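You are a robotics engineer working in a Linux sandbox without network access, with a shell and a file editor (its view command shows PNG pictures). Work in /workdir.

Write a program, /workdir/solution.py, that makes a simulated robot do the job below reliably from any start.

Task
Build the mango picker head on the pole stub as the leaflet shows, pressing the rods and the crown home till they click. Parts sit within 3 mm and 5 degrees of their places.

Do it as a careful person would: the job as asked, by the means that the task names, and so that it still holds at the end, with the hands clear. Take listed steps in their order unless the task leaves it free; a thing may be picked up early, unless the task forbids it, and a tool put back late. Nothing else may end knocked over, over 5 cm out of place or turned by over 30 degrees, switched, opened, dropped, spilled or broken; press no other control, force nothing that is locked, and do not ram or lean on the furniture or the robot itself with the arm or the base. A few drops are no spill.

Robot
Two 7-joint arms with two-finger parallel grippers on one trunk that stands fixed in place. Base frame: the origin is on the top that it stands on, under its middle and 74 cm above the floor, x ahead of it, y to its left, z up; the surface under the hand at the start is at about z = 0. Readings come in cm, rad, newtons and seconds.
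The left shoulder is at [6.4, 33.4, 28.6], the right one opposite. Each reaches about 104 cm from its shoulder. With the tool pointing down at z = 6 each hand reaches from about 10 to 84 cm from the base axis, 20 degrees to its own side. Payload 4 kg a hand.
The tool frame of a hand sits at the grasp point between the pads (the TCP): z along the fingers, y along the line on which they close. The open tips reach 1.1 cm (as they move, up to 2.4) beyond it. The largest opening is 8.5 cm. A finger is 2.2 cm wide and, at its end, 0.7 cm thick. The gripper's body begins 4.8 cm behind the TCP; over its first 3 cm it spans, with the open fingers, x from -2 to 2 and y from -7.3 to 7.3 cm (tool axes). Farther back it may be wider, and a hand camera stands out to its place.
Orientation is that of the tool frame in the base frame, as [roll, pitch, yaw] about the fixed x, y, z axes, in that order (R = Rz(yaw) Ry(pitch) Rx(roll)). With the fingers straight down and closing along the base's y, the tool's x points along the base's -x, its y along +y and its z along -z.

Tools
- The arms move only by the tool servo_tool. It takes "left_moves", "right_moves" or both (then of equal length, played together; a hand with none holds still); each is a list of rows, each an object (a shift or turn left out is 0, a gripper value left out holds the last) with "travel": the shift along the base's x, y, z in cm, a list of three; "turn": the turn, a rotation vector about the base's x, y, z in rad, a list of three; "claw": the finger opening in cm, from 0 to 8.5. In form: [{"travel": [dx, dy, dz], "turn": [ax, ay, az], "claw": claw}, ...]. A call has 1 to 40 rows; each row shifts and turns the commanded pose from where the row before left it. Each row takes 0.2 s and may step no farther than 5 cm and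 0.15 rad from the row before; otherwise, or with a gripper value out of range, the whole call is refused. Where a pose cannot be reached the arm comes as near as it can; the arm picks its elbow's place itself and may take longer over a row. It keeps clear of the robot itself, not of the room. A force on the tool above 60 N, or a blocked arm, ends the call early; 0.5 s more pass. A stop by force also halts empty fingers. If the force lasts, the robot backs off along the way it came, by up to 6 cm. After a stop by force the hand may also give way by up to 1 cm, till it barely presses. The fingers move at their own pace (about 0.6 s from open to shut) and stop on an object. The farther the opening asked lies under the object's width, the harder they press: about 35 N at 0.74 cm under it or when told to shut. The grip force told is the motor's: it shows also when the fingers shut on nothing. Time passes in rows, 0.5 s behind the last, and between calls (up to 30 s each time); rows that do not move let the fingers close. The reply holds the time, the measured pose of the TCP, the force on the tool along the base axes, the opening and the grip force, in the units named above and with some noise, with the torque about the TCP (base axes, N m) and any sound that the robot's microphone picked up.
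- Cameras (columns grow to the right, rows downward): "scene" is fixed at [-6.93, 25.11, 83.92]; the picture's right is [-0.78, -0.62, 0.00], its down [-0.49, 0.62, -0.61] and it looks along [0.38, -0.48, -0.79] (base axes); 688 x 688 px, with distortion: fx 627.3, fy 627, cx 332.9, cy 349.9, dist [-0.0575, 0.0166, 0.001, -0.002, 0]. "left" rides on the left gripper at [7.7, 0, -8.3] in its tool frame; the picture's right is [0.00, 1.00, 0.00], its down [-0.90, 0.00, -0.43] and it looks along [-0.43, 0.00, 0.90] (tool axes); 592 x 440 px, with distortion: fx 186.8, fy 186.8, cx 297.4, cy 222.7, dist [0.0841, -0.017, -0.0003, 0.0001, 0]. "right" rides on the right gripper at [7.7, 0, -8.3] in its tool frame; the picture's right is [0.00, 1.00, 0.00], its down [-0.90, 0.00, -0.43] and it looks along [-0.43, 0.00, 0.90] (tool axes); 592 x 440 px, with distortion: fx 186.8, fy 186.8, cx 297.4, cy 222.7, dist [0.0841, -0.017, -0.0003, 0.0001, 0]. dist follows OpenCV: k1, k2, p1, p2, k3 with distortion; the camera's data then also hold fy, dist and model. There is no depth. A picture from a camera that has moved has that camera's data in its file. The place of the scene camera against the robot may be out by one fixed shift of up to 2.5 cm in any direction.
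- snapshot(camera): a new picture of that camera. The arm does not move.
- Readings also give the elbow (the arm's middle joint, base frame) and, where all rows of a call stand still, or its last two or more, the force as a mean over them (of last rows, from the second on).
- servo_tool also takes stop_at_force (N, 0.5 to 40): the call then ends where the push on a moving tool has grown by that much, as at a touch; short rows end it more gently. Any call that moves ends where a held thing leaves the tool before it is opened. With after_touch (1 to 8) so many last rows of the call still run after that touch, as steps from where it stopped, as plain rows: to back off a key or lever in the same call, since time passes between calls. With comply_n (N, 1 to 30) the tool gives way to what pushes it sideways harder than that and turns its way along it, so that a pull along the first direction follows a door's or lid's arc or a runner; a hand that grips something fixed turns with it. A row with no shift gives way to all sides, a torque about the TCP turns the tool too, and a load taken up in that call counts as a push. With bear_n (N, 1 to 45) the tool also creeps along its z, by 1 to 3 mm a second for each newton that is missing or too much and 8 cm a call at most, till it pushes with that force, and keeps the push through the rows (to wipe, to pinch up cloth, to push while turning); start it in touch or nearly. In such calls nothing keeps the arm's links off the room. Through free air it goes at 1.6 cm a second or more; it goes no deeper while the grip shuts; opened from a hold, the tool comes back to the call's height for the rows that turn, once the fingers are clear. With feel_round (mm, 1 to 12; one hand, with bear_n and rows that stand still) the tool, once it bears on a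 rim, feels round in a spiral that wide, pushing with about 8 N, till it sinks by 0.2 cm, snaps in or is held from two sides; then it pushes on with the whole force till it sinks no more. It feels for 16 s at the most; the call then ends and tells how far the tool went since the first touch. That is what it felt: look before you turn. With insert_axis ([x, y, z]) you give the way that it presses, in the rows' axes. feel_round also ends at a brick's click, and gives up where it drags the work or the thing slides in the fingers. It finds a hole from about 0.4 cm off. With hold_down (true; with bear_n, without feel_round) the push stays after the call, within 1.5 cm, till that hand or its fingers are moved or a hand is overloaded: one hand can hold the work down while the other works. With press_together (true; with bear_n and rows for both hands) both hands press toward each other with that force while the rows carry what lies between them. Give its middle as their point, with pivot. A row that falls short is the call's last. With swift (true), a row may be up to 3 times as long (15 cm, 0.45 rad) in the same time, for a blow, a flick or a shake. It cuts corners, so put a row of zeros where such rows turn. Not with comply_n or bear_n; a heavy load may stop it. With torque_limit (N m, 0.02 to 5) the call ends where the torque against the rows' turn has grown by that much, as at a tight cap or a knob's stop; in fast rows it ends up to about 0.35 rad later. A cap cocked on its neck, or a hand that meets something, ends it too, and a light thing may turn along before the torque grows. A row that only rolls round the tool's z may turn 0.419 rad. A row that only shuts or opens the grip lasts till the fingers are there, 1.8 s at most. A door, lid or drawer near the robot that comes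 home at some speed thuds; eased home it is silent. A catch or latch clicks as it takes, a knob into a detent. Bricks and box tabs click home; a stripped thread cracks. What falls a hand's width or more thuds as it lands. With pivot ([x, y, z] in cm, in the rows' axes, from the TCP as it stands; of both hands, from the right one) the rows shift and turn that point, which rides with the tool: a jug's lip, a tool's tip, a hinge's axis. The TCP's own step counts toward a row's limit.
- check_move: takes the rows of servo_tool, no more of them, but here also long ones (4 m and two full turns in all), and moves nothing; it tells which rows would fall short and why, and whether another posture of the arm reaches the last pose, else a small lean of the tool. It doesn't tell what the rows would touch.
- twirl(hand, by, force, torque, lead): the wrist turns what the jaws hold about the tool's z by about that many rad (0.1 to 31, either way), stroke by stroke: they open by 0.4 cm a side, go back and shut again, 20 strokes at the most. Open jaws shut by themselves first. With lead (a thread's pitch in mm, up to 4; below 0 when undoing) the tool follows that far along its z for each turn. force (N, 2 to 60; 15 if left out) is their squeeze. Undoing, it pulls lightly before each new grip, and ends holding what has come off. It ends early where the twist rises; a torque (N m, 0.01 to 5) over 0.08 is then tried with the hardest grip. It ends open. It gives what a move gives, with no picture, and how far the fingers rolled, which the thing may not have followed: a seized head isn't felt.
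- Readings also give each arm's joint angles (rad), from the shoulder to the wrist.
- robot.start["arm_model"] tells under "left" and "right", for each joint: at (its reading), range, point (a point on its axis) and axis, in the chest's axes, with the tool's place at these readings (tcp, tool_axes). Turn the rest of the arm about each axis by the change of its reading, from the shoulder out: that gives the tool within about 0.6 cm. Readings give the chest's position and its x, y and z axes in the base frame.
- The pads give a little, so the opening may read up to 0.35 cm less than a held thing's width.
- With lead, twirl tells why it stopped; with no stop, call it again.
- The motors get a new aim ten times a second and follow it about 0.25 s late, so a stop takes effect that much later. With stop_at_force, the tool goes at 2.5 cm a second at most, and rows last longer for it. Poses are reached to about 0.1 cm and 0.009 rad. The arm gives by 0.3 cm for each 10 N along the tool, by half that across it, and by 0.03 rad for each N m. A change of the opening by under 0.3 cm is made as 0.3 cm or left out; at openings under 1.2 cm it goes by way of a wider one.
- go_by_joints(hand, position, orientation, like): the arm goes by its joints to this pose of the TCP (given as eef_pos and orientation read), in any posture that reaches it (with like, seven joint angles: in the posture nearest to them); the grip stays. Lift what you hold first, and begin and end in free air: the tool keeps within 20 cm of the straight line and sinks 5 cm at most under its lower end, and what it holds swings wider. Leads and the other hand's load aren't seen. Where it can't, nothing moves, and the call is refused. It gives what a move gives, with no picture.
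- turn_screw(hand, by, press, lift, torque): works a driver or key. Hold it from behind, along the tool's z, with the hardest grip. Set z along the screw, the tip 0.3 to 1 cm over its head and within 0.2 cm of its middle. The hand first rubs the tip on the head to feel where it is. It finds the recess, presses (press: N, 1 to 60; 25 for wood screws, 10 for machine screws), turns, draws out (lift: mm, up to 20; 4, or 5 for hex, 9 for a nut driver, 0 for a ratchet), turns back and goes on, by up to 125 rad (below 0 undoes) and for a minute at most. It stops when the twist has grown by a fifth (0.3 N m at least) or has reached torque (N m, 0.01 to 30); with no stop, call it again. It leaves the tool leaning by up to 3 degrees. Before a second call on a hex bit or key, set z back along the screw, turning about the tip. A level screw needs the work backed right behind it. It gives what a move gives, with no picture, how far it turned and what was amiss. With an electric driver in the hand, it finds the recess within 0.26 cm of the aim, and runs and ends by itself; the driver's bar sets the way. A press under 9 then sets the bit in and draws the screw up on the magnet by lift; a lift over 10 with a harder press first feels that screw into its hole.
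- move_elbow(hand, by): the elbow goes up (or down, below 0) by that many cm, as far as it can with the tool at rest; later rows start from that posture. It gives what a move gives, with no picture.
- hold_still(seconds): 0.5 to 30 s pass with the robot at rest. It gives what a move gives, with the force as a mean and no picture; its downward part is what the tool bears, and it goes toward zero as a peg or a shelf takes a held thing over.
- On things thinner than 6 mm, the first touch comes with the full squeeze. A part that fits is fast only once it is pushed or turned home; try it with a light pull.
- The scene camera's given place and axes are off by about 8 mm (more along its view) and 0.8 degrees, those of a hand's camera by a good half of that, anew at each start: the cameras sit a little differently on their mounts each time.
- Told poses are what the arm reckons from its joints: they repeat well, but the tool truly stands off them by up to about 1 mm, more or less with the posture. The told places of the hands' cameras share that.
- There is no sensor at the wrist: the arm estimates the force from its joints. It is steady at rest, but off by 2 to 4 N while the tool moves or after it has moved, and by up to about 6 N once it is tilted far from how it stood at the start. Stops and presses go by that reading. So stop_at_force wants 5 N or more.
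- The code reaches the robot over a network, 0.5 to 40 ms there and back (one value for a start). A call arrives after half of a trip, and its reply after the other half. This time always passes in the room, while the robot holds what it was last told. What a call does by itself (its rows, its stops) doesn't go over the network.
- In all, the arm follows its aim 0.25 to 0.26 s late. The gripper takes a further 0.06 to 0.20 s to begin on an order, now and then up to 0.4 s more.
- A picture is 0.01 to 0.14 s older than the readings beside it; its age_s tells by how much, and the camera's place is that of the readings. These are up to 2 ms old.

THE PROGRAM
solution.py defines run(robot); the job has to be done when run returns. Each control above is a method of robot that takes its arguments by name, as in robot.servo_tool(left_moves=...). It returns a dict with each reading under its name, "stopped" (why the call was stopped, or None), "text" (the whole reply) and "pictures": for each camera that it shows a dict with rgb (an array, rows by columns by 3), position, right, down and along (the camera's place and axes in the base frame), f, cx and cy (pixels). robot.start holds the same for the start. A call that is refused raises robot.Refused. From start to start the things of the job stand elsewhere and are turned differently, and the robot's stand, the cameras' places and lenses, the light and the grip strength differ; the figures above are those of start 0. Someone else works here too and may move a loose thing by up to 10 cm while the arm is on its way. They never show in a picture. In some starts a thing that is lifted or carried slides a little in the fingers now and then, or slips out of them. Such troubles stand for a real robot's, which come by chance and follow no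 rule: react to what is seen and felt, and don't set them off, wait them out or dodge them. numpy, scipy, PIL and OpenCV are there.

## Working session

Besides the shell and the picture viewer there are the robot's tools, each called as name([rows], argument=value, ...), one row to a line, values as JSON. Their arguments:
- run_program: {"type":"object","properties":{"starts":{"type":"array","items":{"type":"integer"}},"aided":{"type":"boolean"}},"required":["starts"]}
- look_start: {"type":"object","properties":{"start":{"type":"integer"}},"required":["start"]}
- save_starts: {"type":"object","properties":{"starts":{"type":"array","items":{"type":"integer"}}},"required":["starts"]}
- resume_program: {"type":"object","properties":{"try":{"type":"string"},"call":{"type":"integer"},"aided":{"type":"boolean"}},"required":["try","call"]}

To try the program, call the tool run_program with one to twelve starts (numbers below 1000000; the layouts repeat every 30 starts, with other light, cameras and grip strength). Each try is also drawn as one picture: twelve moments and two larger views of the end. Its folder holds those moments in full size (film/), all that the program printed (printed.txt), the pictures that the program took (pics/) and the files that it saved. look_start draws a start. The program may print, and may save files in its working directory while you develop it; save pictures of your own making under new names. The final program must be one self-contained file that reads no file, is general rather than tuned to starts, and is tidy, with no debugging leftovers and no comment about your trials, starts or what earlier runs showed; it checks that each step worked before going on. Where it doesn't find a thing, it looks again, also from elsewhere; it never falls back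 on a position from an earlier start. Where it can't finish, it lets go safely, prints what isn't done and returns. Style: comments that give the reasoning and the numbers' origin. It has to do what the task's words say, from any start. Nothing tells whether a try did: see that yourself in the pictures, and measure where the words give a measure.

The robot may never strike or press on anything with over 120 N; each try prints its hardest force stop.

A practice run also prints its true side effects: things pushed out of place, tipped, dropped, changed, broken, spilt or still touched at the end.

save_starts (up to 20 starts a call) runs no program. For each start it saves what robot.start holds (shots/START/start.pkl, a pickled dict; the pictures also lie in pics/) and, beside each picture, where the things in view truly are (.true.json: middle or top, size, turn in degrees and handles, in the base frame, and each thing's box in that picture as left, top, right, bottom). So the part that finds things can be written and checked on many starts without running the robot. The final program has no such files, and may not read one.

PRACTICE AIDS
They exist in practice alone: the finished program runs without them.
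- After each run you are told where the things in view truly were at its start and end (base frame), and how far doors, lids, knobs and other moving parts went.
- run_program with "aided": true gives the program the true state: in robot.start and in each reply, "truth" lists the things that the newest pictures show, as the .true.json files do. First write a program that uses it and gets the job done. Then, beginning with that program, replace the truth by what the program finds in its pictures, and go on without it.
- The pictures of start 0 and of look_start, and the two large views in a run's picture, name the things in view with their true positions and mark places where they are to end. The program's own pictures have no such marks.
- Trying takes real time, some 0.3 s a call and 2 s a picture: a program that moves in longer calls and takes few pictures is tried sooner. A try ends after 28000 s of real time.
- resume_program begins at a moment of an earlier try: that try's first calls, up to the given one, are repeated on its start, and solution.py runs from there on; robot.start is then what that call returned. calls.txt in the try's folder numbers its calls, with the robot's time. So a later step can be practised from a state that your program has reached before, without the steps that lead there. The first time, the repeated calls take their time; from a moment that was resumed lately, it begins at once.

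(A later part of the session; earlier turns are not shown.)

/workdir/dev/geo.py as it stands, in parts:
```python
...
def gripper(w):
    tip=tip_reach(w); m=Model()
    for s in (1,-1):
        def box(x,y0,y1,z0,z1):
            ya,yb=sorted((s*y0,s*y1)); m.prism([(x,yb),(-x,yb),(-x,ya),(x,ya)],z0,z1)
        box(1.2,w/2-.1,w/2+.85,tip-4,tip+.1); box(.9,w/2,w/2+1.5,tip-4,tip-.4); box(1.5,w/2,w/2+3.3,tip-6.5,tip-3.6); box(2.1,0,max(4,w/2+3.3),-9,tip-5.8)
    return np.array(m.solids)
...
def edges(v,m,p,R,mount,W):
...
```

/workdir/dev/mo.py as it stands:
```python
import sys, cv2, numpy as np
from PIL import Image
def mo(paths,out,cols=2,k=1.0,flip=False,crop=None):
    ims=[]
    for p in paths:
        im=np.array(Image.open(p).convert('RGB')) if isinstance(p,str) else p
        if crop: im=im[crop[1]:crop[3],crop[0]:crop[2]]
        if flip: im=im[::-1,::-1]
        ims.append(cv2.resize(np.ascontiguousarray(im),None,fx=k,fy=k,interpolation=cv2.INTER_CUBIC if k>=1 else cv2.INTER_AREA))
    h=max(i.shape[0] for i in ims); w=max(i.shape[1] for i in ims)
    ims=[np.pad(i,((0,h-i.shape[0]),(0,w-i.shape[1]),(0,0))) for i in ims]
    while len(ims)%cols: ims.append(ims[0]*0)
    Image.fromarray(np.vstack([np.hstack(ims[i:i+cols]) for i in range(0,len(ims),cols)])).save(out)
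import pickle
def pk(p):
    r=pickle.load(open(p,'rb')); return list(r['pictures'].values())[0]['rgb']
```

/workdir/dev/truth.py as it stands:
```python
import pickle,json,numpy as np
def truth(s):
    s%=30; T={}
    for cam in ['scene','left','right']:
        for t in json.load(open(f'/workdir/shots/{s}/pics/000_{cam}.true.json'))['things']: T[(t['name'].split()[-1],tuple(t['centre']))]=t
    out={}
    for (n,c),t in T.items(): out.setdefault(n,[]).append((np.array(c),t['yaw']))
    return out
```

View /workdir/dev/a.png

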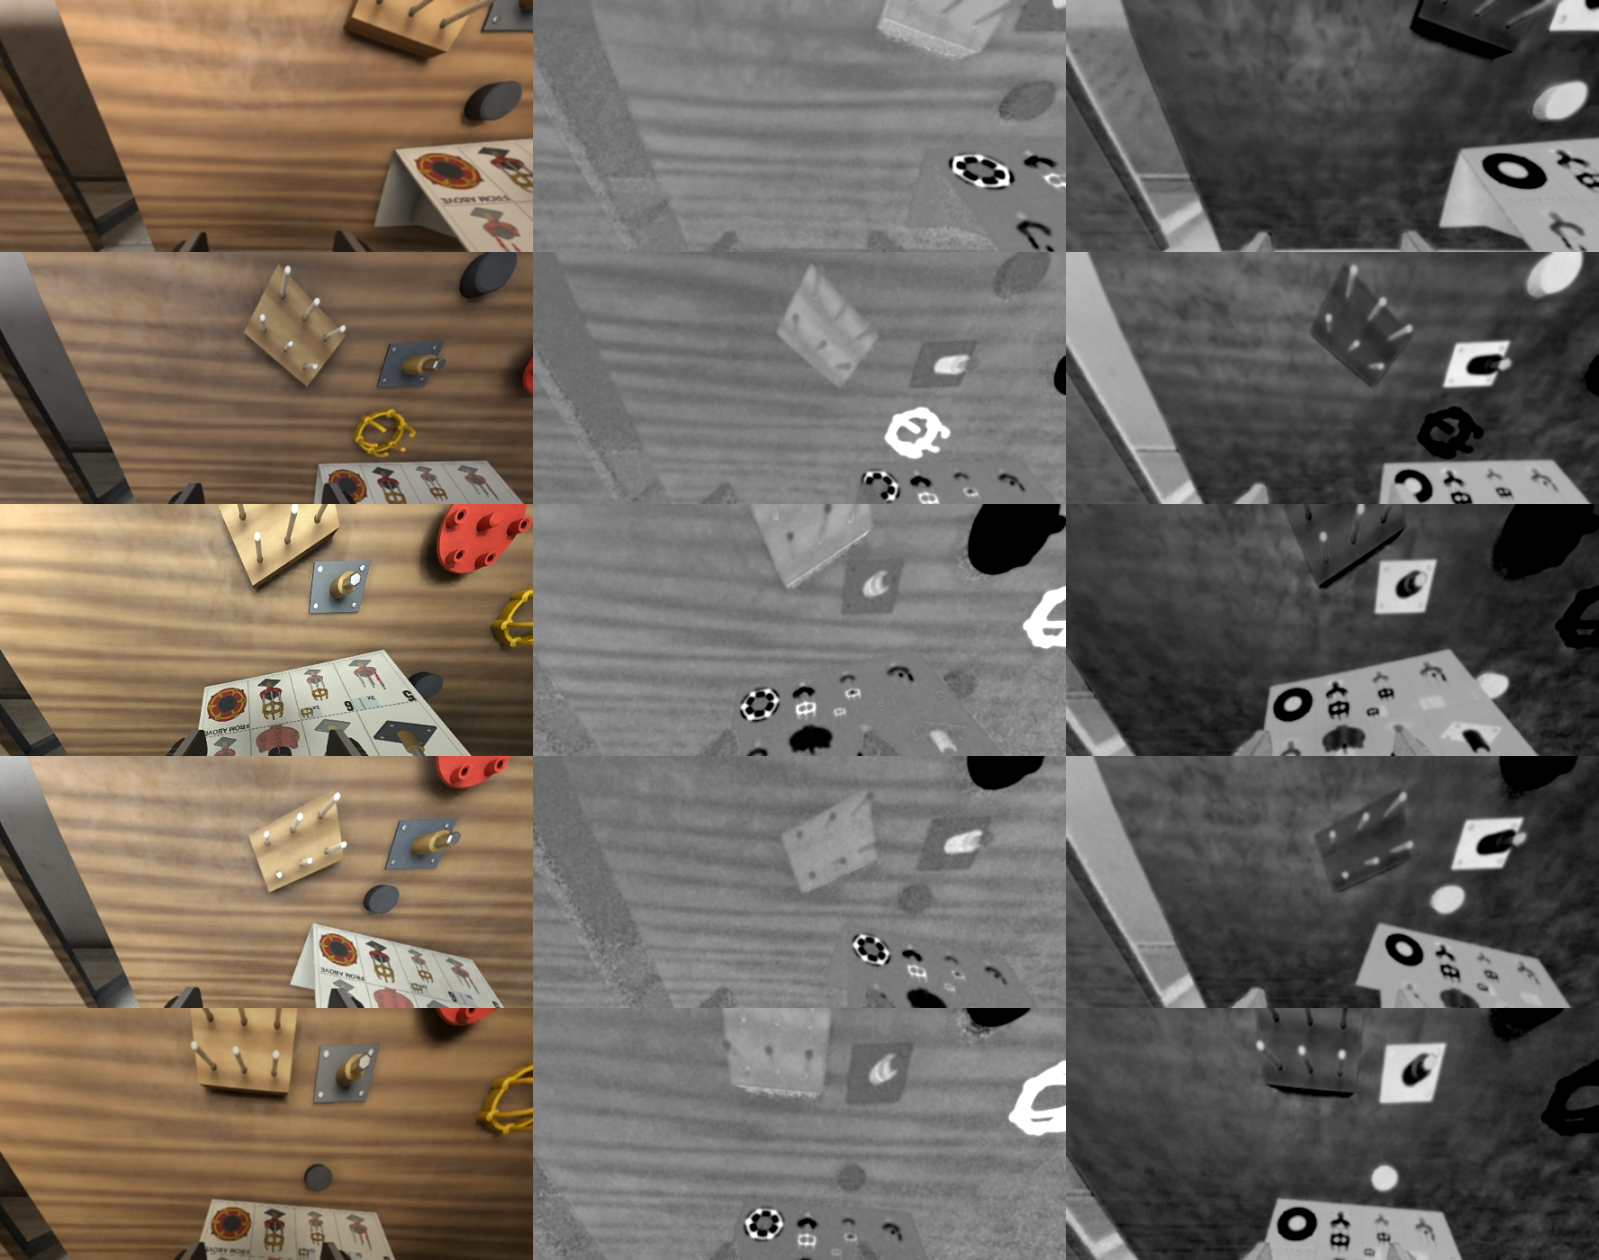

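```bash
cd /workdir; python - <<'E'
import sys; sys.path.insert(0,'dev')
from truth import *
o=[]
for s in range(30):
    T=truth(s)
    if 'block' not in T: continue
    c,y=T['block'][0]; a=np.radians(y); R=np.array([[np.cos(a),-np.sin(a)],[np.sin(a),np.cos(a)]])
    o+=[np.abs((r[0][:2]-c[:2])@R) for r in T['rod']]
o=np.array(o); print(o[o[:,0]>2,0].mean(),o[:,1].mean())
E
cat > dev/p1_shapes.py <<'E'
"""Builds the mango picker head on the pole stub, in the leaflet's order:
hub on the hex spigot, cushion on the hub's peg, three neighbouring rods, the
other three, crown on the rods. Rods and crown are pressed till they click.

Every part is found by colour, measured by fitting its known outline to the
hand camera's pictures, and measured again in the fingers before it is set in.
Lengths are in cm, angles in rad and forces in N, in the base frame.
"""
import itertools

import cv2
import numpy as np
from scipy.spatial.transform import Rotation

X, Y, Z = np.eye(3)
PI = np.pi


# ---------------------------------------------------------------- geometry

def rot(vector):
    return Rotation.from_rotvec(vector).as_matrix()


def rotvec(matrix):
    return Rotation.from_matrix(matrix).as_rotvec()


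def norm(v):
    return np.linalg.norm(v, axis=-1)


def unit(v):
    return v / np.maximum(norm(v), 1e-12)[..., None]


def wrap(angle, period=2 * PI):
    return (angle + period / 2) % period - period / 2


def heading(angle):
    return np.array([np.cos(angle), np.sin(angle), 0.0])


def swing(a, b):
    """The shortest rotation that takes direction a to direction b."""
    axis = np.cross(a, b)
    return rot(unit(axis) * np.arctan2(norm(axis), a @ b))


def ring(radius, count, z=0.0, first=0.0):
    return np.array([radius * heading(first + 2 * PI * k / count) + z * Z for k in range(count)])


def corners(x, y, z=0.0):
    return np.array([(x, y, z), (-x, y, z), (-x, -y, z), (x, -y, z)], float)


def grid(xs, ys, zs):
    return np.array(list(itertools.product(xs, ys, zs)), float)


def border(x, y, z=0.0, count=4):
    """Points along the four sides of a rectangle."""
    c = corners(x, y, z)
    return np.vstack([np.linspace(a, b, count, endpoint=False) for a, b in zip(c, np.roll(c, -1, 0))])


class Pose:
    """A rigid placement: point in parent = R @ point + p."""

    def __init__(self, p=(0, 0, 0), R=None):
        self.p = np.array(p, float)
        self.R = np.eye(3) if R is None else R

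    def __matmul__(self, other):
        return Pose(self(other.p), self.R @ other.R)

    def __call__(self, points):
        return np.asarray(points, float) @ self.R.T + self.p

    def inv(self):
        return Pose(-self.p @ self.R, self.R.T)

    def shifted(self, by):
        return Pose(self.p + by, self.R)

    def turned(self, by, about):
        return Pose(rot(by) @ (self.p - about) + about, rot(by) @ self.R)

    @property
    def axis(self):
        return self.R[:, 2]

    @property
    def lean(self):
        """Angle between the own z and straight up."""
        return np.arccos(np.clip(self.R[2, 2], -1, 1))

    @property
    def yaw(self):
        level = swing(self.axis, Z) @ self.R
        return np.arctan2(level[1, 0], level[0, 0])


def upright(p, yaw=0.0):
    return Pose(p, rot(Z * yaw))


class Shape:
    """A part as convex solids (for hiding and clearance) and edge samples (for fitting)."""

    def __init__(self):
        self.points = np.zeros((0, 3))
        self.tangents = np.zeros((0, 3))
        self.flanks = np.zeros((0, 7))  # cylinder stations: centre, axis, radius
        self.solids = np.zeros((0, 14, 4))  # 14 planes each: normal . x <= offset

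    def _edge(self, points, tangents):
        self.points = np.vstack([self.points, points])
        self.tangents = np.vstack([self.tangents, tangents])

    def solid(self, normals, offsets):
        planes = np.c_[normals, offsets]
        self.solids = np.concatenate([self.solids, planes[None, np.arange(14) % len(planes)]])

    def line(self, a, b, count):
        a, b = np.array(a, float), np.array(b, float)
        self._edge(a + (np.arange(count)[:, None] + 0.5) / count * (b - a), np.tile(unit(b - a), (count, 1)))

    def circle(self, centre, radius, count, axis=Z):
        out = ring(1, count, first=PI / count) @ swing(Z, axis).T
        self._edge(np.array(centre) + radius * out, np.cross(axis, out))

    def cylinder(self, a, b, radius, stations=0, rims=(0, 0)):
        a, b = np.array(a, float), np.array(b, float)
        axis = unit(b - a)
        for k in range(stations):
            self.flanks = np.vstack([self.flanks, np.r_[a + (k + 0.5) / stations * (b - a), axis, radius]])
        for centre, count in zip((a, b), rims):
            if count:
                self.circle(centre, radius, count, axis)
        out = ring(1, 12) @ swing(Z, axis).T  # an inscribed 12-gon never hides its own rims
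        self.solid(np.r_[out, [axis, -axis]], np.r_[out @ a + radius * np.cos(PI / 12), axis @ b, -axis @ a])

    def prism(self, outline, z0, z1, foot=0, top=0, upright_edges=0):
        """outline runs anticlockwise; the counts are samples on each edge."""
        normals, offsets = [Z, -Z], [z1, -z0]
        for a, b in zip(outline, np.roll(outline, -1, 0)):
            normals.append(unit(np.cross(b - a, Z)))
            offsets.append(normals[-1] @ a)
            for start, end, count in ((a + z0 * Z, b + z0 * Z, foot), (a + z1 * Z, b + z1 * Z, top),
                                      (a + z0 * Z, a + z1 * Z, upright_edges)):
                if count:
                    self.line(start, end, count)
        self.solid(normals, offsets)

    def outline(self, eye):
        """Edge samples and their directions; cylinder flanks depend on the eye's place."""
        centre, axis, radius = self.flanks[:, :3], self.flanks[:, 3:6], self.flanks[:, 6:]
        to_eye = eye - centre
        to_eye -= axis * (to_eye * axis).sum(1, keepdims=True)
        k = np.minimum(radius / np.maximum(norm(to_eye), 1e-6)[:, None], 1)
        across = np.cross(axis, unit(to_eye)) * np.sqrt(1 - k * k) * radius
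        centre = centre + unit(to_eye) * k * radius
        return (np.vstack([self.points, centre + across, centre - across]),
                np.vstack([self.tangents, axis, axis]))

    def hides(self, points, eye):
        """Which lines of sight from the eye to the points pass through a solid."""
        normals, offsets = self.solids[..., :3], self.solids[..., 3] - 0.03
        near = (points @ normals.reshape(-1, 3).T).reshape(len(points), *offsets.shape) - offsets
        far = normals @ eye - offsets
        cross = near / np.where(near == far, 1e-9, near - far)
        enter = np.where(near > 0, np.where(far > 0, 2, cross), 0).max(2)
        leave = np.where((far > 0) & (near <= 0), cross, 1).min(2)
        return (enter < leave).any(1)

    def distance(self, points):
        """Distance to the solids, a little too small near their corners."""
        planes = self.solids.reshape(-1, 4)
        return (points @ planes[:, :3].T - planes[:, 3]).reshape(len(points), -1, 14).max(2).min(1)


# ------------------------------------------------------------------- parts
# Sizes were measured by fitting these outlines to close pictures from many
# sides. Each part's origin is the middle of its foot.

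PITCH_RADIUS = 4.8  # circle of the six sockets, on hub and crown alike
SIXTH = PI / 3
POLE_TOP = 5.0  # the hub's sleeve comes to rest here
SPIGOT_TOP = 7.7
DISC_TOP = 4.0  # on the hub; cushion and rods come to rest here
SOCKET_TOP = 5.4
PEG_TOP = 6.0
PEG_WIDTH = 1.8
CUSHION_WIDTH = 5.8
CUSHION_HEIGHT = 3.1
ROD_WIDTH = 0.8
ROD_LENGTH = 11.0
CROWN_DEPTH = 1.2  # how far the rods reach into the crown
BLOCK_TOP = 3.4
BLOCK_HOLES = grid((-5, 0, 5), (-2.8, 2.8), (0.8,))  # where the rods' feet stand


class Part(Shape):
    """A shape with what the search needs to know of it.

    probes: (colour, points, weight); a positive weight wants that colour at
    the points, a negative one wants it absent. period: the turn about its z
    after which it looks the same. hull: a plain shape round it, for clearance.
    """

    def __init__(self, name, period, radius, height):
        super().__init__()
        self.name, self.period, self.radius, self.height = name, period, radius, height
        self.probes = []
        self.hull = Shape()
        self.hull.cylinder((0, 0, 0), (0, 0, height), radius * 1.04)


def make_stub():
    part = Part("pole stub", PI, 1.6, SPIGOT_TOP)
    part.prism(corners(5, 4), 0, 0.56, foot=10, top=10)
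    for screw in corners(3.8, 2.8, 0.7):
        part.circle(screw, 0.4, 10)
    part.cylinder((0, 0, 0.56), (0, 0, POLE_TOP), 1.6, 6, (20, 20))
    # The spigot's flats face along the plate's long side, as the hub's sockets do.
    part.prism(ring(0.95, 6, first=PI / 6), POLE_TOP, 7.45, top=3, upright_edges=4)
    part.prism(ring(0.78, 6, first=PI / 6), 7.45, SPIGOT_TOP, top=3)
    part.probes = [("grey", border(4.2, 3.2, 0.5), 1.3), ("grey", border(6.2, 5.2), -1),
                   ("grey", grid((0,), (0,), (1, 2, 3, 4)), -0.5)]
    return part


def make_hub():
    part = Part("hub", SIXTH, 5.8, PEG_TOP)
    part.cylinder((0, 0, 0), (0, 0, 3.4), 1.6, 4, (20, 0))
    part.cylinder((0, 0, 3.4), (0, 0, 3.8), 5.8)
    part.circle((0, 0, 3.95), 5.82, 72)
    for socket in ring(PITCH_RADIUS, 6):
        part.cylinder(socket + DISC_TOP * Z, socket + SOCKET_TOP * Z, 0.89, 3, (12, 16))
        part.circle(socket + 5.38 * Z, 0.42, 12)
    part.cylinder((0, 0, DISC_TOP), (0, 0, 5.82), PEG_WIDTH / 2, 3, (12, 16))
    part.probes = [("red", np.r_[ring(5.2, 12, 4), ring(2.5, 6, 4)], 1), ("red", ring(7, 16, 4), -1),
                   ("grey", ring(7.5, 16, 4), -0.5)]
    return part


def make_cushion():
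    part = Part("cushion", 0, CUSHION_WIDTH / 2, CUSHION_HEIGHT)
    part.cylinder((0, 0, 0), (0, 0, 2.76), part.radius, 5, (40, 48))
    part.cylinder((0, 0, 2.76), (0, 0, CUSHION_HEIGHT), 2.6)
    part.probes = [("dark", np.r_[ring(2.3, 10, 3), ring(1, 4, 3), ring(2.3, 6, 1)], 1),
                   ("grey", ring(4.6, 16, 2), -1)]
    return part


def make_crown():
    part = Part("crown", SIXTH, 5.75, 6.9)
    for radius, z in itertools.product((4.48, 5.11), (0.3, 1.8)):
        part.circle((0, 0, z), radius, 54)
    for a, b in zip(ring(1, 18), ring(1, 18, first=PI / 9)):
        part.prism(np.array([5.11 * a, 5.11 * b, 4.55 * b, 4.55 * a]), 0.3, 1.8)
    inside = [ring(PITCH_RADIUS, 18, 1)]
    for out in ring(1, 6):
        part.cylinder(PITCH_RADIUS * out, PITCH_RADIUS * out + 1.8 * Z, 0.93, 2, (12, 14))
        # Each finger rises straight and then bends inward in two pieces.
        knots = [r * out + z * Z for r, z in ((4.8, 1.8), (4.8, 4.13), (4.23, 5.79), (3.31, 6.63))]
        for k in range(3):
            part.cylinder(knots[k], knots[k + 1], 0.36, 3, (0, 10 if k == 2 else 0))
        inside.append(knots[1:3])
    part.probes = [("yellow", np.vstack(inside), 1.2), ("yellow", np.r_[ring(1.5, 6, 1), ring(7.5, 12, 1)], -0.7),
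                   ("red", ring(3, 6, 1), -0.5), ("grey", np.r_[ring(1.5, 6, 1), ring(7, 12, 1)], -0.5)]
    return part


def make_rod():
    part = Part("rod", 0, ROD_WIDTH / 2, ROD_LENGTH)
    part.cylinder((0, 0, 0.08), (0, 0, ROD_LENGTH - 0.08), part.radius, 24, (12, 12))
    return part


def make_block():
    part = Part("rod block", PI, 7.8, BLOCK_TOP)
    part.prism(corners(7.8, 5.2), 0, BLOCK_TOP, foot=8, top=20, upright_edges=3)
    for hole in BLOCK_HOLES:
        part.circle((*hole[:2], BLOCK_TOP), 0.48, 8)
    part.hull = Shape()
    part.hull.solids = part.solids
    top = np.r_[border(7.0, 4.4, BLOCK_TOP, 6), grid((-2.5, 2.5), (-2, 0, 2), (BLOCK_TOP,))]
    part.probes = [("pale", top, 1.2), ("pale", border(8.8, 6.2, BLOCK_TOP, 6), -1)]
    return part


def make_leaflet():
    """A card 42 wide that leans back by 30 degrees, on a foot 19.3 deep."""
    part = Part("leaflet", 2 * PI, 21, 26.5)
    up, out = np.array([0, 0.5, 0.866]), np.array([0, -0.866, 0.5])

    def face(x, s):
        return x * X - 9.65 * Y + s * up

    rim = [face(-21, 0), face(21, 0), face(21, 30.6), face(-21, 30.6)]
    for a, b in zip(rim, np.roll(rim, -1, 0)):
        part.line(a, b, 24)
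    part.solid([out, X, -X, Y, Z, -Z], [out @ rim[0], 21, 21, 9.65, 26.5, 0])
    part.hull = Shape()
    part.hull.solids = part.solids
    rows = (1.2, 8, 15, 22)
    paper = [face(x, 1.2) for x in range(-16, 17, 4)] + [face(x, s) for x in (-19.8, -10, 0, 10, 19.8) for s in rows]
    beside = [face(x, 0) - 1.5 * Y for x in range(-20, 21, 4)] + [face(x, s) for x in (-23, 23) for s in rows[:2]]
    part.probes = [("paper", np.array(paper), 1), ("paper", np.array(beside), -1)]
    return part


STUB, HUB, CUSHION, CROWN = make_stub(), make_hub(), make_cushion(), make_crown()
ROD, BLOCK, LEAFLET = make_rod(), make_block(), make_leaflet()


class Thing:
    """A part at a pose."""

    def __init__(self, part, pose):
        self.part, self.pose = part, pose

    @property
    def middle(self):
        return self.pose(Z * self.part.height / 2)

    def hides(self, points, eye):
        back = self.pose.inv()
        return self.part.hides(back(points), back(eye))

    def distance(self, points):
        return self.part.hull.distance(self.pose.inv()(points))


def tip_reach(opening):
    """How far the finger tips reach beyond the TCP: 2.4 shut, 1.1 open, on the links' arc."""
    return np.interp(opening, (0, 2, 4, 6, 8.5), (2.4, 2.35, 2.2, 1.85, 1.1))


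def gripper_shape(opening):
    """Pads, finger links and body in the tool frame, a little large, to mask them in pictures."""
    shape, tip, half = Shape(), tip_reach(opening), opening / 2
    boxes = ((1.2, half - 0.08, half + 0.85, tip - 4, tip + 0.1), (0.9, half, half + 1.5, tip - 4, tip - 0.4),
             (1.5, half, half + 3.3, tip - 6.5, tip - 3.6), (2.1, 0, max(4, half + 3.3), -9, tip - 5.8))
    for (x, y0, y1, z0, z1), side in itertools.product(boxes, (1, -1)):
        shape.prism(corners(x, (y1 - y0) / 2) + side * (y0 + y1) / 2 * Y, z0, z1)
    return shape
E
cat > dev/p2_vision.py <<'E'


# ------------------------------------------------------------------ vision

def sample(image, uv):
    """The image at sub-pixel places; uv is rows x columns x 2."""
    uv = uv.astype(np.float32)
    return cv2.remap(image, uv[..., 0], uv[..., 1], cv2.INTER_LINEAR, borderMode=cv2.BORDER_REPLICATE)


def ramp(values, low, high):
    return np.clip((values - low) / (high - low), 0, 1)


class Camera:
    """What is learnt about one hand camera while working."""

    def __init__(self):
        self.mount = np.zeros(6)  # true minus told pose: shift and turn in the camera's axes
        self.wood = None  # the table's colour, which stands in for a white balance
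        self.calibrated = False


class View:
    """One picture, with the gripper as it stood then."""

    def __init__(self, picture, camera, tool, opening):
        self.camera, self.tool = camera, tool
        axes = np.c_[picture["right"], picture["down"], picture["along"]]
        self.told = Pose(picture["position"], Rotation.from_matrix(axes).as_matrix())
        self.focal = np.array([picture["f"], picture.get("fy", picture["f"])])
        self.centre = np.array([picture["cx"], picture["cy"]])
        self.dist = np.array(picture.get("dist", np.zeros(5)))
        self.gripper = Thing(gripper_shape(opening), tool)
        rgb = picture["rgb"].astype(np.float32)
        self.size = np.array(rgb.shape[1::-1])
        # Roots even out the grain between dark and bright; colour counts for more than shading.
        r, g, b = np.sqrt(cv2.GaussianBlur(rgb, (0, 0), 0.6) + 10).transpose(2, 0, 1)
        self.features = np.dstack([(r + g + b) / 3, 2 * (r - g), 1.5 * (b - g)])
        r, g, b = np.log(cv2.GaussianBlur(rgb, (0, 0), 0.8) + 8).transpose(2, 0, 1)
        self.tones = np.dstack([g, r + b - 2 * g, b - r])  # brightness, red against yellow, coolness
        self._colours = None

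    def pose(self, mount=None):
        mount = self.camera.mount if mount is None else mount
        return self.told @ Pose(mount[:3], rot(mount[3:]))

    def project(self, points, mount=None):
        local = self.pose(mount).inv()(points)
        x, y = np.clip(local[:, :2] / np.maximum(local[:, 2:], 1e-3), -50, 50).T
        k1, k2, p1, p2, k3 = self.dist
        r2 = np.minimum(x * x + y * y, 4)  # the lens polynomial folds back outside the picture
        gain = 1 + r2 * (k1 + r2 * (k2 + r2 * k3))
        return np.c_[x * gain + 2 * p1 * x * y + p2 * (r2 + 2 * x * x),
                     y * gain + 2 * p2 * x * y + p1 * (r2 + 2 * y * y)] * self.focal + self.centre

    def shows(self, uv):
        return ((uv > 3) & (uv < self.size - 4)).all(1)

    @property
    def colours(self):
        """Maps from 0 to 1 of the parts' colours, and "clear" where the gripper is not in the way.

        The limits lie between the tones measured on the parts and on the
        table, in logarithms relative to the table.
        """
        if self._colours is None:
            upper = self.tones[:250].reshape(-1, 3)[::7]  # the rows that the gripper leaves free
            if self.camera.wood is None:
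                self.camera.wood = np.median(upper[upper[:, 2] < np.percentile(upper[:, 2], 60)], axis=0)
            woody = norm(upper[:, 1:] - self.camera.wood[1:]) < 0.15
            exposure = np.median(upper[woody, 0]) if woody.sum() > 500 else self.camera.wood[0]
            light, redness, cool = (self.tones - np.r_[exposure, self.camera.wood[1:]]).transpose(2, 0, 1)
            grey = ramp(cool, 0.15, 0.32) * (1 - ramp(np.abs(redness), 0.2, 0.3))
            pale = ramp(light / 3 - redness, 0.04, 0.14) * (1 - ramp(-redness, 0.2, 0.3)) * (1 - grey)
            columns, rows = np.meshgrid(np.arange(0, self.size[0], 4), np.arange(0, self.size[1], 4))
            rays = np.c_[(np.c_[columns.ravel(), rows.ravel()] - self.centre) / self.focal, np.ones(rows.size)]
            blocked = self.gripper.hides(self.pose()(20 * rays), self.pose().p).reshape(rows.shape)
            blocked = cv2.dilate(blocked.astype(np.uint8), np.ones((5, 5), np.uint8))
            self._colours = {
                "red": ramp(redness, 0.15, 0.3), "yellow": ramp(-redness, 0.2, 0.4), "grey": grey, "pale": pale,
                "dark": grey * ramp(-light, 0, 0.2), "paper": grey * ramp(light, -0.1, 0.1),
                "clear": 1 - cv2.resize(blocked, tuple(self.size), interpolation=cv2.INTER_NEAREST)}
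            self._colours = {name: image.astype(np.float32) for name, image in self._colours.items()}
        return self._colours


def colour_search(part, views, centre, span, rest, count):
    """The best few poses of a part that rests on the table within span of centre.

    The pictures are mapped onto level planes at the probes' heights, so that
    moving the part is a mere shift of those maps. What no picture shows adds nothing.
    """
    cell, pad = 0.5, int(2 * (part.radius + 8))
    size = 2 * int(span / cell) + 1
    steps = (np.arange(size + 2 * pad) - size // 2 - pad) * cell
    xs, ys = np.meshgrid(centre[0] + steps, centre[1] + steps, indexing="ij")
    planes = {}

    def plane(colour, z):
        if (colour, z) not in planes:
            total, seen = 0, 0
            for view in views:
                uv = view.project(np.c_[xs.ravel(), ys.ravel(), np.full(xs.size, z)])
                weight = view.shows(uv).reshape(xs.shape)
                uv = uv.reshape(*xs.shape, 2)
                weight = weight * sample(view.colours["clear"], uv)
                total, seen = total + weight * sample(view.colours[colour], uv), seen + weight
            planes[colour, z] = (total / np.maximum(seen, 1e-3)).astype(np.float32)
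        return planes[colour, z]

    period = part.period if rest.lean < 0.01 else 2 * PI
    yaws = np.arange(0, period - 1e-6, min(0.2, 1.2 / part.radius)) if period else [0.0]
    scores = np.zeros((len(yaws), size, size), np.float32)
    for score, yaw in zip(scores, yaws):
        for colour, points, weight in part.probes:
            for x, y, z in (upright((0, 0, 0), yaw) @ rest)(points):
                i, j = pad + round(x / cell), pad + round(y / cell)
                score += weight / len(points) * plane(colour, round(2 * z) / 2)[i:i + size, j:j + size]
    best, found = scores.max(0), []
    for _ in range(count):
        i, j = np.unravel_index(best.argmax(), best.shape)
        place = np.array([xs[pad + i, 0], ys[0, pad + j], 0])
        found.append((float(best[i, j]), upright(place, yaws[scores[:, i, j].argmax()]) @ rest))
        best[max(i - 8, 0):i + 9, max(j - 8, 0):j + 9] = -9
    return found


class Match:
    """The picture's edges that lie within window pixels of a thing's outline."""

    def __init__(self, view, thing, window, others=(), visible=None):
        self.view, self.part = view, thing.part
        eye = view.pose().p
        local, tangents = thing.part.outline(thing.pose.inv()(eye))
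        points = thing.pose(local)
        uv = view.project(points)
        if visible is None:
            visible = view.shows(uv)
            for blocker in (view.gripper, thing, *others):
                if visible.any():
                    visible[visible] = ~blocker.hides(points[visible], eye)
        self.visible, self.local, uv = visible, local[visible], uv[visible]
        along = unit(view.project(points[visible] + 0.01 * tangents[visible] @ thing.pose.R.T) - uv)
        self.normals = np.c_[-along[:, 1], along[:, 0]]
        self.uv, self.weights, self.quality = uv, np.zeros(len(uv)), 0.0
        if len(uv) < 8:
            return
        offsets = np.arange(-window - 1.5, window + 1.6, 0.5)
        across = uv[:, None] + offsets[None, :, None] * self.normals[:, None]
        profile = sum(sample(view.features, across + k * along[:, None]) for k in (-1, 0, 1)) / 3
        step, offsets = norm(profile[:, 4:] - profile[:, :-4]), offsets[3:-3]
        before, here, after = step[:, :-2], step[:, 1:-1], step[:, 2:]
        merit = ((here > before) & (here >= after)) * here * np.exp(-(offsets / window) ** 2)
        pick = np.arange(len(uv)), merit.argmax(1)
        a, b, c = before[pick], here[pick], after[pick]
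        offset = offsets[pick[1]] + np.clip(0.25 * (a - c) / np.minimum(a - 2 * b + c, -1e-6), -0.5, 0.5)
        self.uv = uv + offset[:, None] * self.normals
        self.weights = (merit[pick] > 0) * ramp(b, 0.35, 1.85)  # grain alone stays under 0.35
        self.quality = float(np.mean(np.minimum(2.5 * self.weights, 1) * np.exp(-offset ** 2)))

    def misfit(self, pose, mount=None):
        return ((self.view.project(pose(self.local), mount) - self.uv) * self.normals).sum(1)


def robust_solve(residuals, weights, x, scale):
    """One reweighted Gauss-Newton step; x counts in standard deviations of its prior."""
    r = residuals(x)
    jacobian = np.array([(residuals(x + 1e-3 * e) - r) / 1e-3 for e in np.eye(len(x))]).T
    step = np.zeros(len(x))
    for _ in range(4):
        w = weights / (1 + ((r + jacobian @ step) / scale) ** 2)
        step = -np.linalg.solve(jacobian.T @ (jacobian * w[:, None]) + np.eye(len(x)), jacobian.T @ (w * r) + x)
    return x + step


ON_TABLE = (2, 2, 0, 0, 0, 0.3)  # spreads of shift and turn for a part that stands on a known level
WIDE, CLOSE = (8, 6, 4, 3, 2, 1.5), (3, 2, 1.5)  # search windows in pixels, step by step


def fit(thing, views, spread, windows, others=(), axes=None, pivot=None):
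    """The thing moved so that its outline lies on the edges, and the share of the outline found.

    spread says how far it may be off, along and about the axes through pivot.
    """
    axes = np.eye(3) if axes is None else axes
    pivot = thing.middle if pivot is None else pivot
    free = np.diag(np.array(spread, float))[:, np.array(spread) > 0]

    def pose(x):
        twist = free @ x
        return thing.pose.turned(axes @ twist[3:], pivot).shifted(axes @ twist[:3])

    x, visible = np.zeros(free.shape[1]), [None] * len(views)
    for k, window in enumerate((*windows, 1.5)):
        if k == len(windows) - 2:
            visible = [None] * len(views)
        moved = Thing(thing.part, pose(x))
        matches = [Match(view, moved, window, others, seen) for view, seen in zip(views, visible)]
        visible = [match.visible for match in matches]
        weights = np.concatenate([match.weights for match in matches])
        if k == len(windows) or len(weights) < 8:
            break
        x = robust_solve(lambda x: np.concatenate([match.misfit(pose(x)) for match in matches]),
                         weights, x, 0.3 * window)
    return moved, sum(match.quality * len(match.weights) for match in matches) / max(len(weights), 1)


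def find(part, views, centre, span, others=(), rest=Pose(), count=3):
    """The best match of a part on the table: (thing, colour score, outline share)."""
    best = None, 0.0, 0.0
    for score, pose in colour_search(part, views, centre, span, rest, count):
        if score < 0.25 or any(other.part is LEAFLET and other.distance(pose.p[None] + Z)[0] < 0 for other in others):
            continue
        # Colour tells nothing of the hub's turn, so the outline is tried every 15 degrees.
        turns = np.arange(4) * SIXTH / 4 if part is HUB else (0,)
        for turn in turns:
            thing, quality = fit(Thing(part, pose @ upright((0, 0, 0), turn)), views, ON_TABLE, WIDE[1:], others)
            if score + 2 * quality > best[1] + 2 * best[2]:
                best = thing, score, quality
    return best


def calibrate(camera, views, sightings, others):
    """Solves for the camera's mount and the true pose of a fixed thing seen from several sides.

    sightings are the thing as fitted to each view alone; they only pair up
    outline and edges. The mount is told to about 0.5 cm and 0.01 rad.
    """
    first = sightings[0]
    matches = [Match(view, thing, 1.5, others) for view, thing in zip(views, sightings)]
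    spread = np.array([0.5, 0.5, 0.5, 0.01, 0.01, 0.01, 2, 2, 0.1, 0.1])

    def unpack(x):
        x = x * spread
        return x[:6], first.pose.turned(Z * x[9], first.pose.p).shifted(x[6:9])

    def residuals(x):
        mount, pose = unpack(x)
        return np.concatenate([match.misfit(pose, mount) for match in matches])

    x = np.zeros(10)
    for scale in (20, 3, 1, 0.6, 0.45, 0.45):
        x = robust_solve(residuals, np.concatenate([match.weights for match in matches]), x, scale)
        camera.mount, pose = unpack(x)
        if scale <= 1:
            matches = [Match(view, Thing(first.part, pose), 1.5, others) for view in views]
    return Thing(first.part, pose), min(match.quality for match in matches)
E
cat > dev/lib.py <<'E'
import sys,pickle,json,glob,time; sys.path.insert(0,'/workdir/dev')
import os
for _n in ('p1_shapes','p2_vision','p3_motion','p4_task'):
    if os.path.exists(f'/workdir/dev/{_n}.py'): exec(compile(open(f'/workdir/dev/{_n}.py').read(),_n,'exec'))
from truth import truth
from mo import mo,pk
from PIL import Image
np.set_printoptions(precision=3,suppress=True,linewidth=160)
def tool_of(pic):
    R=Rotation.from_matrix(np.c_[pic['right'],pic['down'],pic['along']]).as_matrix()
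    C=np.c_[[0,1,0],unit(np.array([-.9023,0,-.4311])),unit(np.array([-.4311,0,.9023]))]
    Rt=R@C.T; return Pose(np.array(pic['position'])-Rt@[7.68,0,-8.37],Rt)
def view_of(pic,cam,w=8.5):
    v=View(pic,cam,tool_of(pic),w); v.rgb=pic['rgb']; return v
def load(png,cam,w=8.5):
    pic=json.load(open(png[:-4]+'.json')); pic['rgb']=np.array(Image.open(png).convert('RGB')); return view_of(pic,cam,w)
def draw(v,things,k=3,margin=15,others=(),full=False):
    uv=[];wt=[]
    for t in things:
        m=Match(v,t,1.5,others); uv.append(v.project(t.pose(m.local))); wt.append(m.weights)
    uv=np.vstack(uv); wt=np.concatenate(wt)
    if len(uv)==0 or full: lo,hi=np.array([0,0]),v.size
    else: lo=np.maximum(uv.min(0)-margin,0).astype(int); hi=(uv.max(0)+margin).astype(int)
    im=cv2.resize(v.rgb[lo[1]:hi[1],lo[0]:hi[0]],None,fx=k,fy=k,interpolation=cv2.INTER_CUBIC)
    for a,w in zip(uv,wt): cv2.circle(im,tuple(np.round(((a-lo+.5)*k-.5)).astype(int).tolist()),1,(0,255,0) if w>.2 else (0,120,255),-1)
    return im
E
cat > dev/t_find.py <<'E'
exec(open('/workdir/dev/lib.py').read())
for s in range(30):
    d=pickle.load(open(f'shots/{s}/start.pkl','rb')); T=truth(s)
    vs=[view_of(d['pictures'][c],Camera()) for c in ('left','right')]
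    t0=time.time(); others=[]; line=f'{s:2d} '
    for part,n in ((LEAFLET,'leaflet'),(STUB,'stub'),(HUB,'hub'),(CUSHION,'cushion'),(CROWN,'crown'),(BLOCK,'block')):
        th,sc,q=find(part,vs,(45,0),50,others)
        if th is None: line+=f'| {n[:4]} none '; continue
        if part is LEAFLET: others.append(th)
        if n in T:
            e=norm(th.pose.p[:2]-T[n][0][0][:2]); a=np.degrees(wrap(th.pose.yaw-np.radians(T[n][0][1]),part.period)) if part.period else 0
            line+=f'| {n[:4]} {e:4.1f} {a:3.0f} s{sc:.2f} q{q:.2f} '
        else: line+=f'| {n[:4]} {th.pose.p[0]:.0f},{th.pose.p[1]:.0f} {np.degrees(th.pose.yaw):.0f} s{sc:.2f} q{q:.2f} '
    print(line,f'{time.time()-t0:.1f}s')
E
export OMP_NUM_THREADS=1; python dev/t_find.py
```

```text
5.000427425693861 2.7500795690529314
 0 | leaf  1.5   1 s0.82 q0.61 | stub 33,-4 91 s0.98 q0.43 | hub  0.3   1 s0.95 q0.45 | cush none | crow  0.3  -8 s0.74 q0.39 | bloc  0.6   1 s0.79 q0.44  3.5s
 1 | leaf  0.6   1 s0.88 q0.74 | stub 28,-0 90 s1.09 q0.60 | hub  0.1  -4 s0.33 q0.30 | cush  0.4   0 s0.97 q0.56 | crow  0.8   0 s1.18 q0.67 | bloc  0.7   0 s0.92 q0.45  3.3s
 2 | leaf  1.2  -1 s0.93 q0.72 | stub 24,-10 89 s1.25 q0.79 | hub none | cush  0.5   0 s0.99 q0.91 | crow  0.8  -1 s1.15 q0.72 | bloc  0.3  -1 s0.72 q0.43  2.3s
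 3 | leaf  0.6   0 s0.89 q0.63 | stub 24,-0 90 s0.99 q0.38 | hub  0.6  -1 s0.97 q0.38 | cush  1.1   0 s0.98 q0.61 | crow  1.1   0 s0.87 q0.41 | bloc 47.3  81 s0.40 q0.12  2.3s
 4 | leaf  0.3   1 s0.81 q0.70 | stub 34,5 90 s1.25 q0.57 | hub  0.2   0 s0.73 q0.44 | cush  0.4   0 s0.96 q0.62 | crow  0.3  -1 s1.11 q0.52 | bloc  0.8  -1 s0.71 q0.48  2.4s
 5 | leaf  0.7  -0 s0.86 q0.60 | stub 34,-5 90 s1.23 q0.64 | hub  0.3  -1 s0.96 q0.45 | cush  0.3   0 s0.99 q0.59 | crow  0.4   0 s0.70 q0.73 | bloc  0.5   0 s0.79 q0.55  2.1s
 6 | leaf  0.3  -0 s0.80 q0.66 | stub 34,-0 90 s1.27 q0.44 | hub  0.2   1 s0.98 q0.44 | cush  0.4   0 s0.95 q0.58 | crow  0.5   0 s0.96 q0.43 | bloc  0.3  -0 s0.85 q0.37  3.7s
 7 | leaf  0.7  -0 s0.86 q0.54 | stub 33,5 90 s1.08 q0.47 | hub none | cush  0.8   0 s0.80 q0.50 | crow  0.9  -0 s1.16 q0.61 | bloc  0.6   1 s0.79 q0.39  2.4s
 8 | leaf  0.4  -1 s0.90 q0.65 | stub 29,5 90 s1.26 q0.42 | hub 73.2 -11 s0.36 q0.00 | cush  1.0   0 s0.65 q0.36 | crow  0.4  -0 s1.17 q0.51 | bloc  0.2   0 s0.74 q0.46  1.7s
 9 | leaf  0.3  -1 s0.91 q0.78 | stub 34,-5 90 s1.15 q0.48 | hub  0.7   2 s0.65 q0.24 | cush  0.6   0 s0.82 q0.82 | crow  0.3  -0 s1.02 q0.45 | bloc  0.5   0 s0.80 q0.57  2.8s
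10 | leaf  0.2   0 s0.88 q0.65 | stub 29,-5 90 s1.26 q0.49 | hub  0.4   4 s0.79 q0.35 | cush  0.3   0 s0.67 q0.41 | crow  0.2   0 s1.13 q0.57 | bloc  0.2  -1 s0.60 q0.43  2.9s
11 | leaf  0.6   1 s0.79 q0.56 | stub 34,-15 90 s1.12 q0.43 | hub  1.0   1 s0.59 q0.38 | cush  0.5   0 s0.96 q0.58 | crow  0.6   1 s1.17 q0.50 | bloc  0.7  -4 s0.64 q0.23  2.7s
12 | leaf  0.9   0 s0.84 q0.56 | stub 33,-0 90 s1.23 q0.52 | hub  0.3   0 s0.92 q0.48 | cush  0.2   0 s0.91 q0.60 | crow  0.8  -0 s1.08 q0.57 | bloc  0.8   1 s0.84 q0.40  2.5s
13 | leaf  0.6   0 s0.94 q0.44 | stub 29,-5 90 s1.26 q0.56 | hub none | cush  0.4   0 s0.97 q0.31 | crow  1.0   0 s0.63 q0.31 | bloc  0.6   0 s0.74 q0.59  1.5s
14 | leaf  0.4  -0 s0.82 q0.62 | stub 35,-15 90 s1.28 q0.53 | hub  0.9   0 s0.99 q0.51 | cush  0.5   0 s0.90 q0.48 | crow  0.5   0 s1.06 q0.49 | bloc  0.8  -0 s0.76 q0.49  2.9s
15 | leaf  1.0  -2 s0.80 q0.45 | stub 28,-6 90 s1.28 q0.55 | hub 69.4 -28 s0.36 q0.00 | cush  1.0   0 s0.99 q0.76 | crow none | bloc  0.7   4 s0.63 q0.22  1.3s
16 | leaf  0.4   1 s0.89 q0.66 | stub 33,0 89 s1.06 q0.40 | hub  0.8   4 s0.50 q0.33 | cush  0.7   0 s0.97 q0.65 | crow  0.3   0 s0.77 q0.56 | bloc  0.4   0 s0.82 q0.49  1.7s
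17 | leaf  0.3  -1 s0.82 q0.66 | stub 34,0 90 s1.23 q0.52 | hub  0.7  -0 s1.00 q0.58 | cush  0.3   0 s0.87 q0.45 | crow  0.1  -0 s1.07 q0.57 | bloc  0.6  -0 s0.93 q0.67  2.6s
18 | leaf  0.4   0 s0.73 q0.68 | stub 34,-15 91 s1.10 q0.46 | hub 66.8  25 s0.46 q0.00 | cush  0.4   0 s0.91 q0.50 | crow  0.3  -0 s1.09 q0.58 | bloc  0.1  -2 s0.90 q0.30  2.3s
19 | leaf  0.4   0 s0.87 q0.70 | stub 29,5 90 s1.26 q0.51 | hub none | cush  0.4   0 s0.76 q0.51 | crow  0.3   0 s1.18 q0.57 | bloc  1.4   0 s0.71 q0.27  2.4s
20 | leaf 48.7  -3 s0.56 q0.63 | stub 34,0 89 s1.17 q0.47 | hub 87.0  18 s0.29 q0.27 | cush  0.3   0 s0.58 q0.57 | crow  0.4  -7 s1.12 q0.34 | bloc  0.1  -2 s0.82 q0.43  1.9s
21 | leaf  0.4   0 s0.77 q0.72 | stub 34,-10 90 s1.01 q0.52 | hub  0.2   5 s0.92 q0.34 | cush  0.3   0 s0.87 q0.49 | crow  0.4   1 s0.75 q0.69 | bloc  0.2   1 s0.72 q0.47  2.2s
22 | leaf  0.3  -1 s0.77 q0.65 | stub 34,-0 92 s0.86 q0.44 | hub  0.2  -2 s0.94 q0.49 | cush  0.3   0 s0.97 q0.61 | crow  0.4   0 s1.04 q0.48 | bloc  0.1   0 s0.78 q0.61  3.7s
23 | leaf  0.4   1 s0.91 q0.61 | stub 24,-5 80 s1.19 q0.47 | hub none | cush none | crow  0.2  -1 s1.07 q0.64 | bloc 25,-25 73 s0.71 q0.62  2.6s
24 | leaf  0.8   2 s0.72 q0.40 | stub 55,0 -0 s0.99 q0.40 | hub  0.4   1 s0.97 q0.40 | cush  1.0   0 s0.77 q0.52 | crow  0.8  -0 s0.76 q0.42 | bloc 45.5 -82 s0.74 q0.13  3.7s
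25 | leaf  0.5  -1 s0.88 q0.48 | stub 34,-15 90 s1.19 q0.70 | hub  0.5   2 s0.72 q0.52 | cush  0.3   0 s0.96 q0.73 | crow  0.4  -1 s1.14 q0.64 | bloc  0.5  -0 s0.78 q0.58  2.9s
26 | leaf  0.1  -0 s0.85 q0.74 | stub 34,-10 90 s1.18 q0.53 | hub none | cush  0.3   0 s0.98 q0.73 | crow  0.2  -0 s1.17 q0.58 | bloc  0.3  -1 s0.78 q0.51  3.2s
27 | leaf  0.5  -1 s0.94 q0.48 | stub 34,-10 93 s1.21 q0.29 | hub  1.2   7 s0.53 q0.30 | cush  0.5   0 s0.89 q0.46 | crow none | bloc  0.8   1 s0.53 q0.70  1.4s
28 | leaf  0.5  -0 s0.86 q0.74 | stub 33,-15 90 s1.13 q0.65 | hub 73.8  15 s0.26 q0.01 | cush  0.5   0 s1.00 q0.85 | crow  0.5  -1 s1.15 q0.63 | bloc  0.4   1 s0.85 q0.49  2.8s
29 | leaf  0.1  -0 s0.88 q0.70 | stub 28,-5 90 s1.27 q0.67 | hub none | cush  0.7   0 s0.99 q0.51 | crow  0.9  -0 s1.11 q0.62 | bloc 31.3 -78 s0.30 q0.06  1.3s
```

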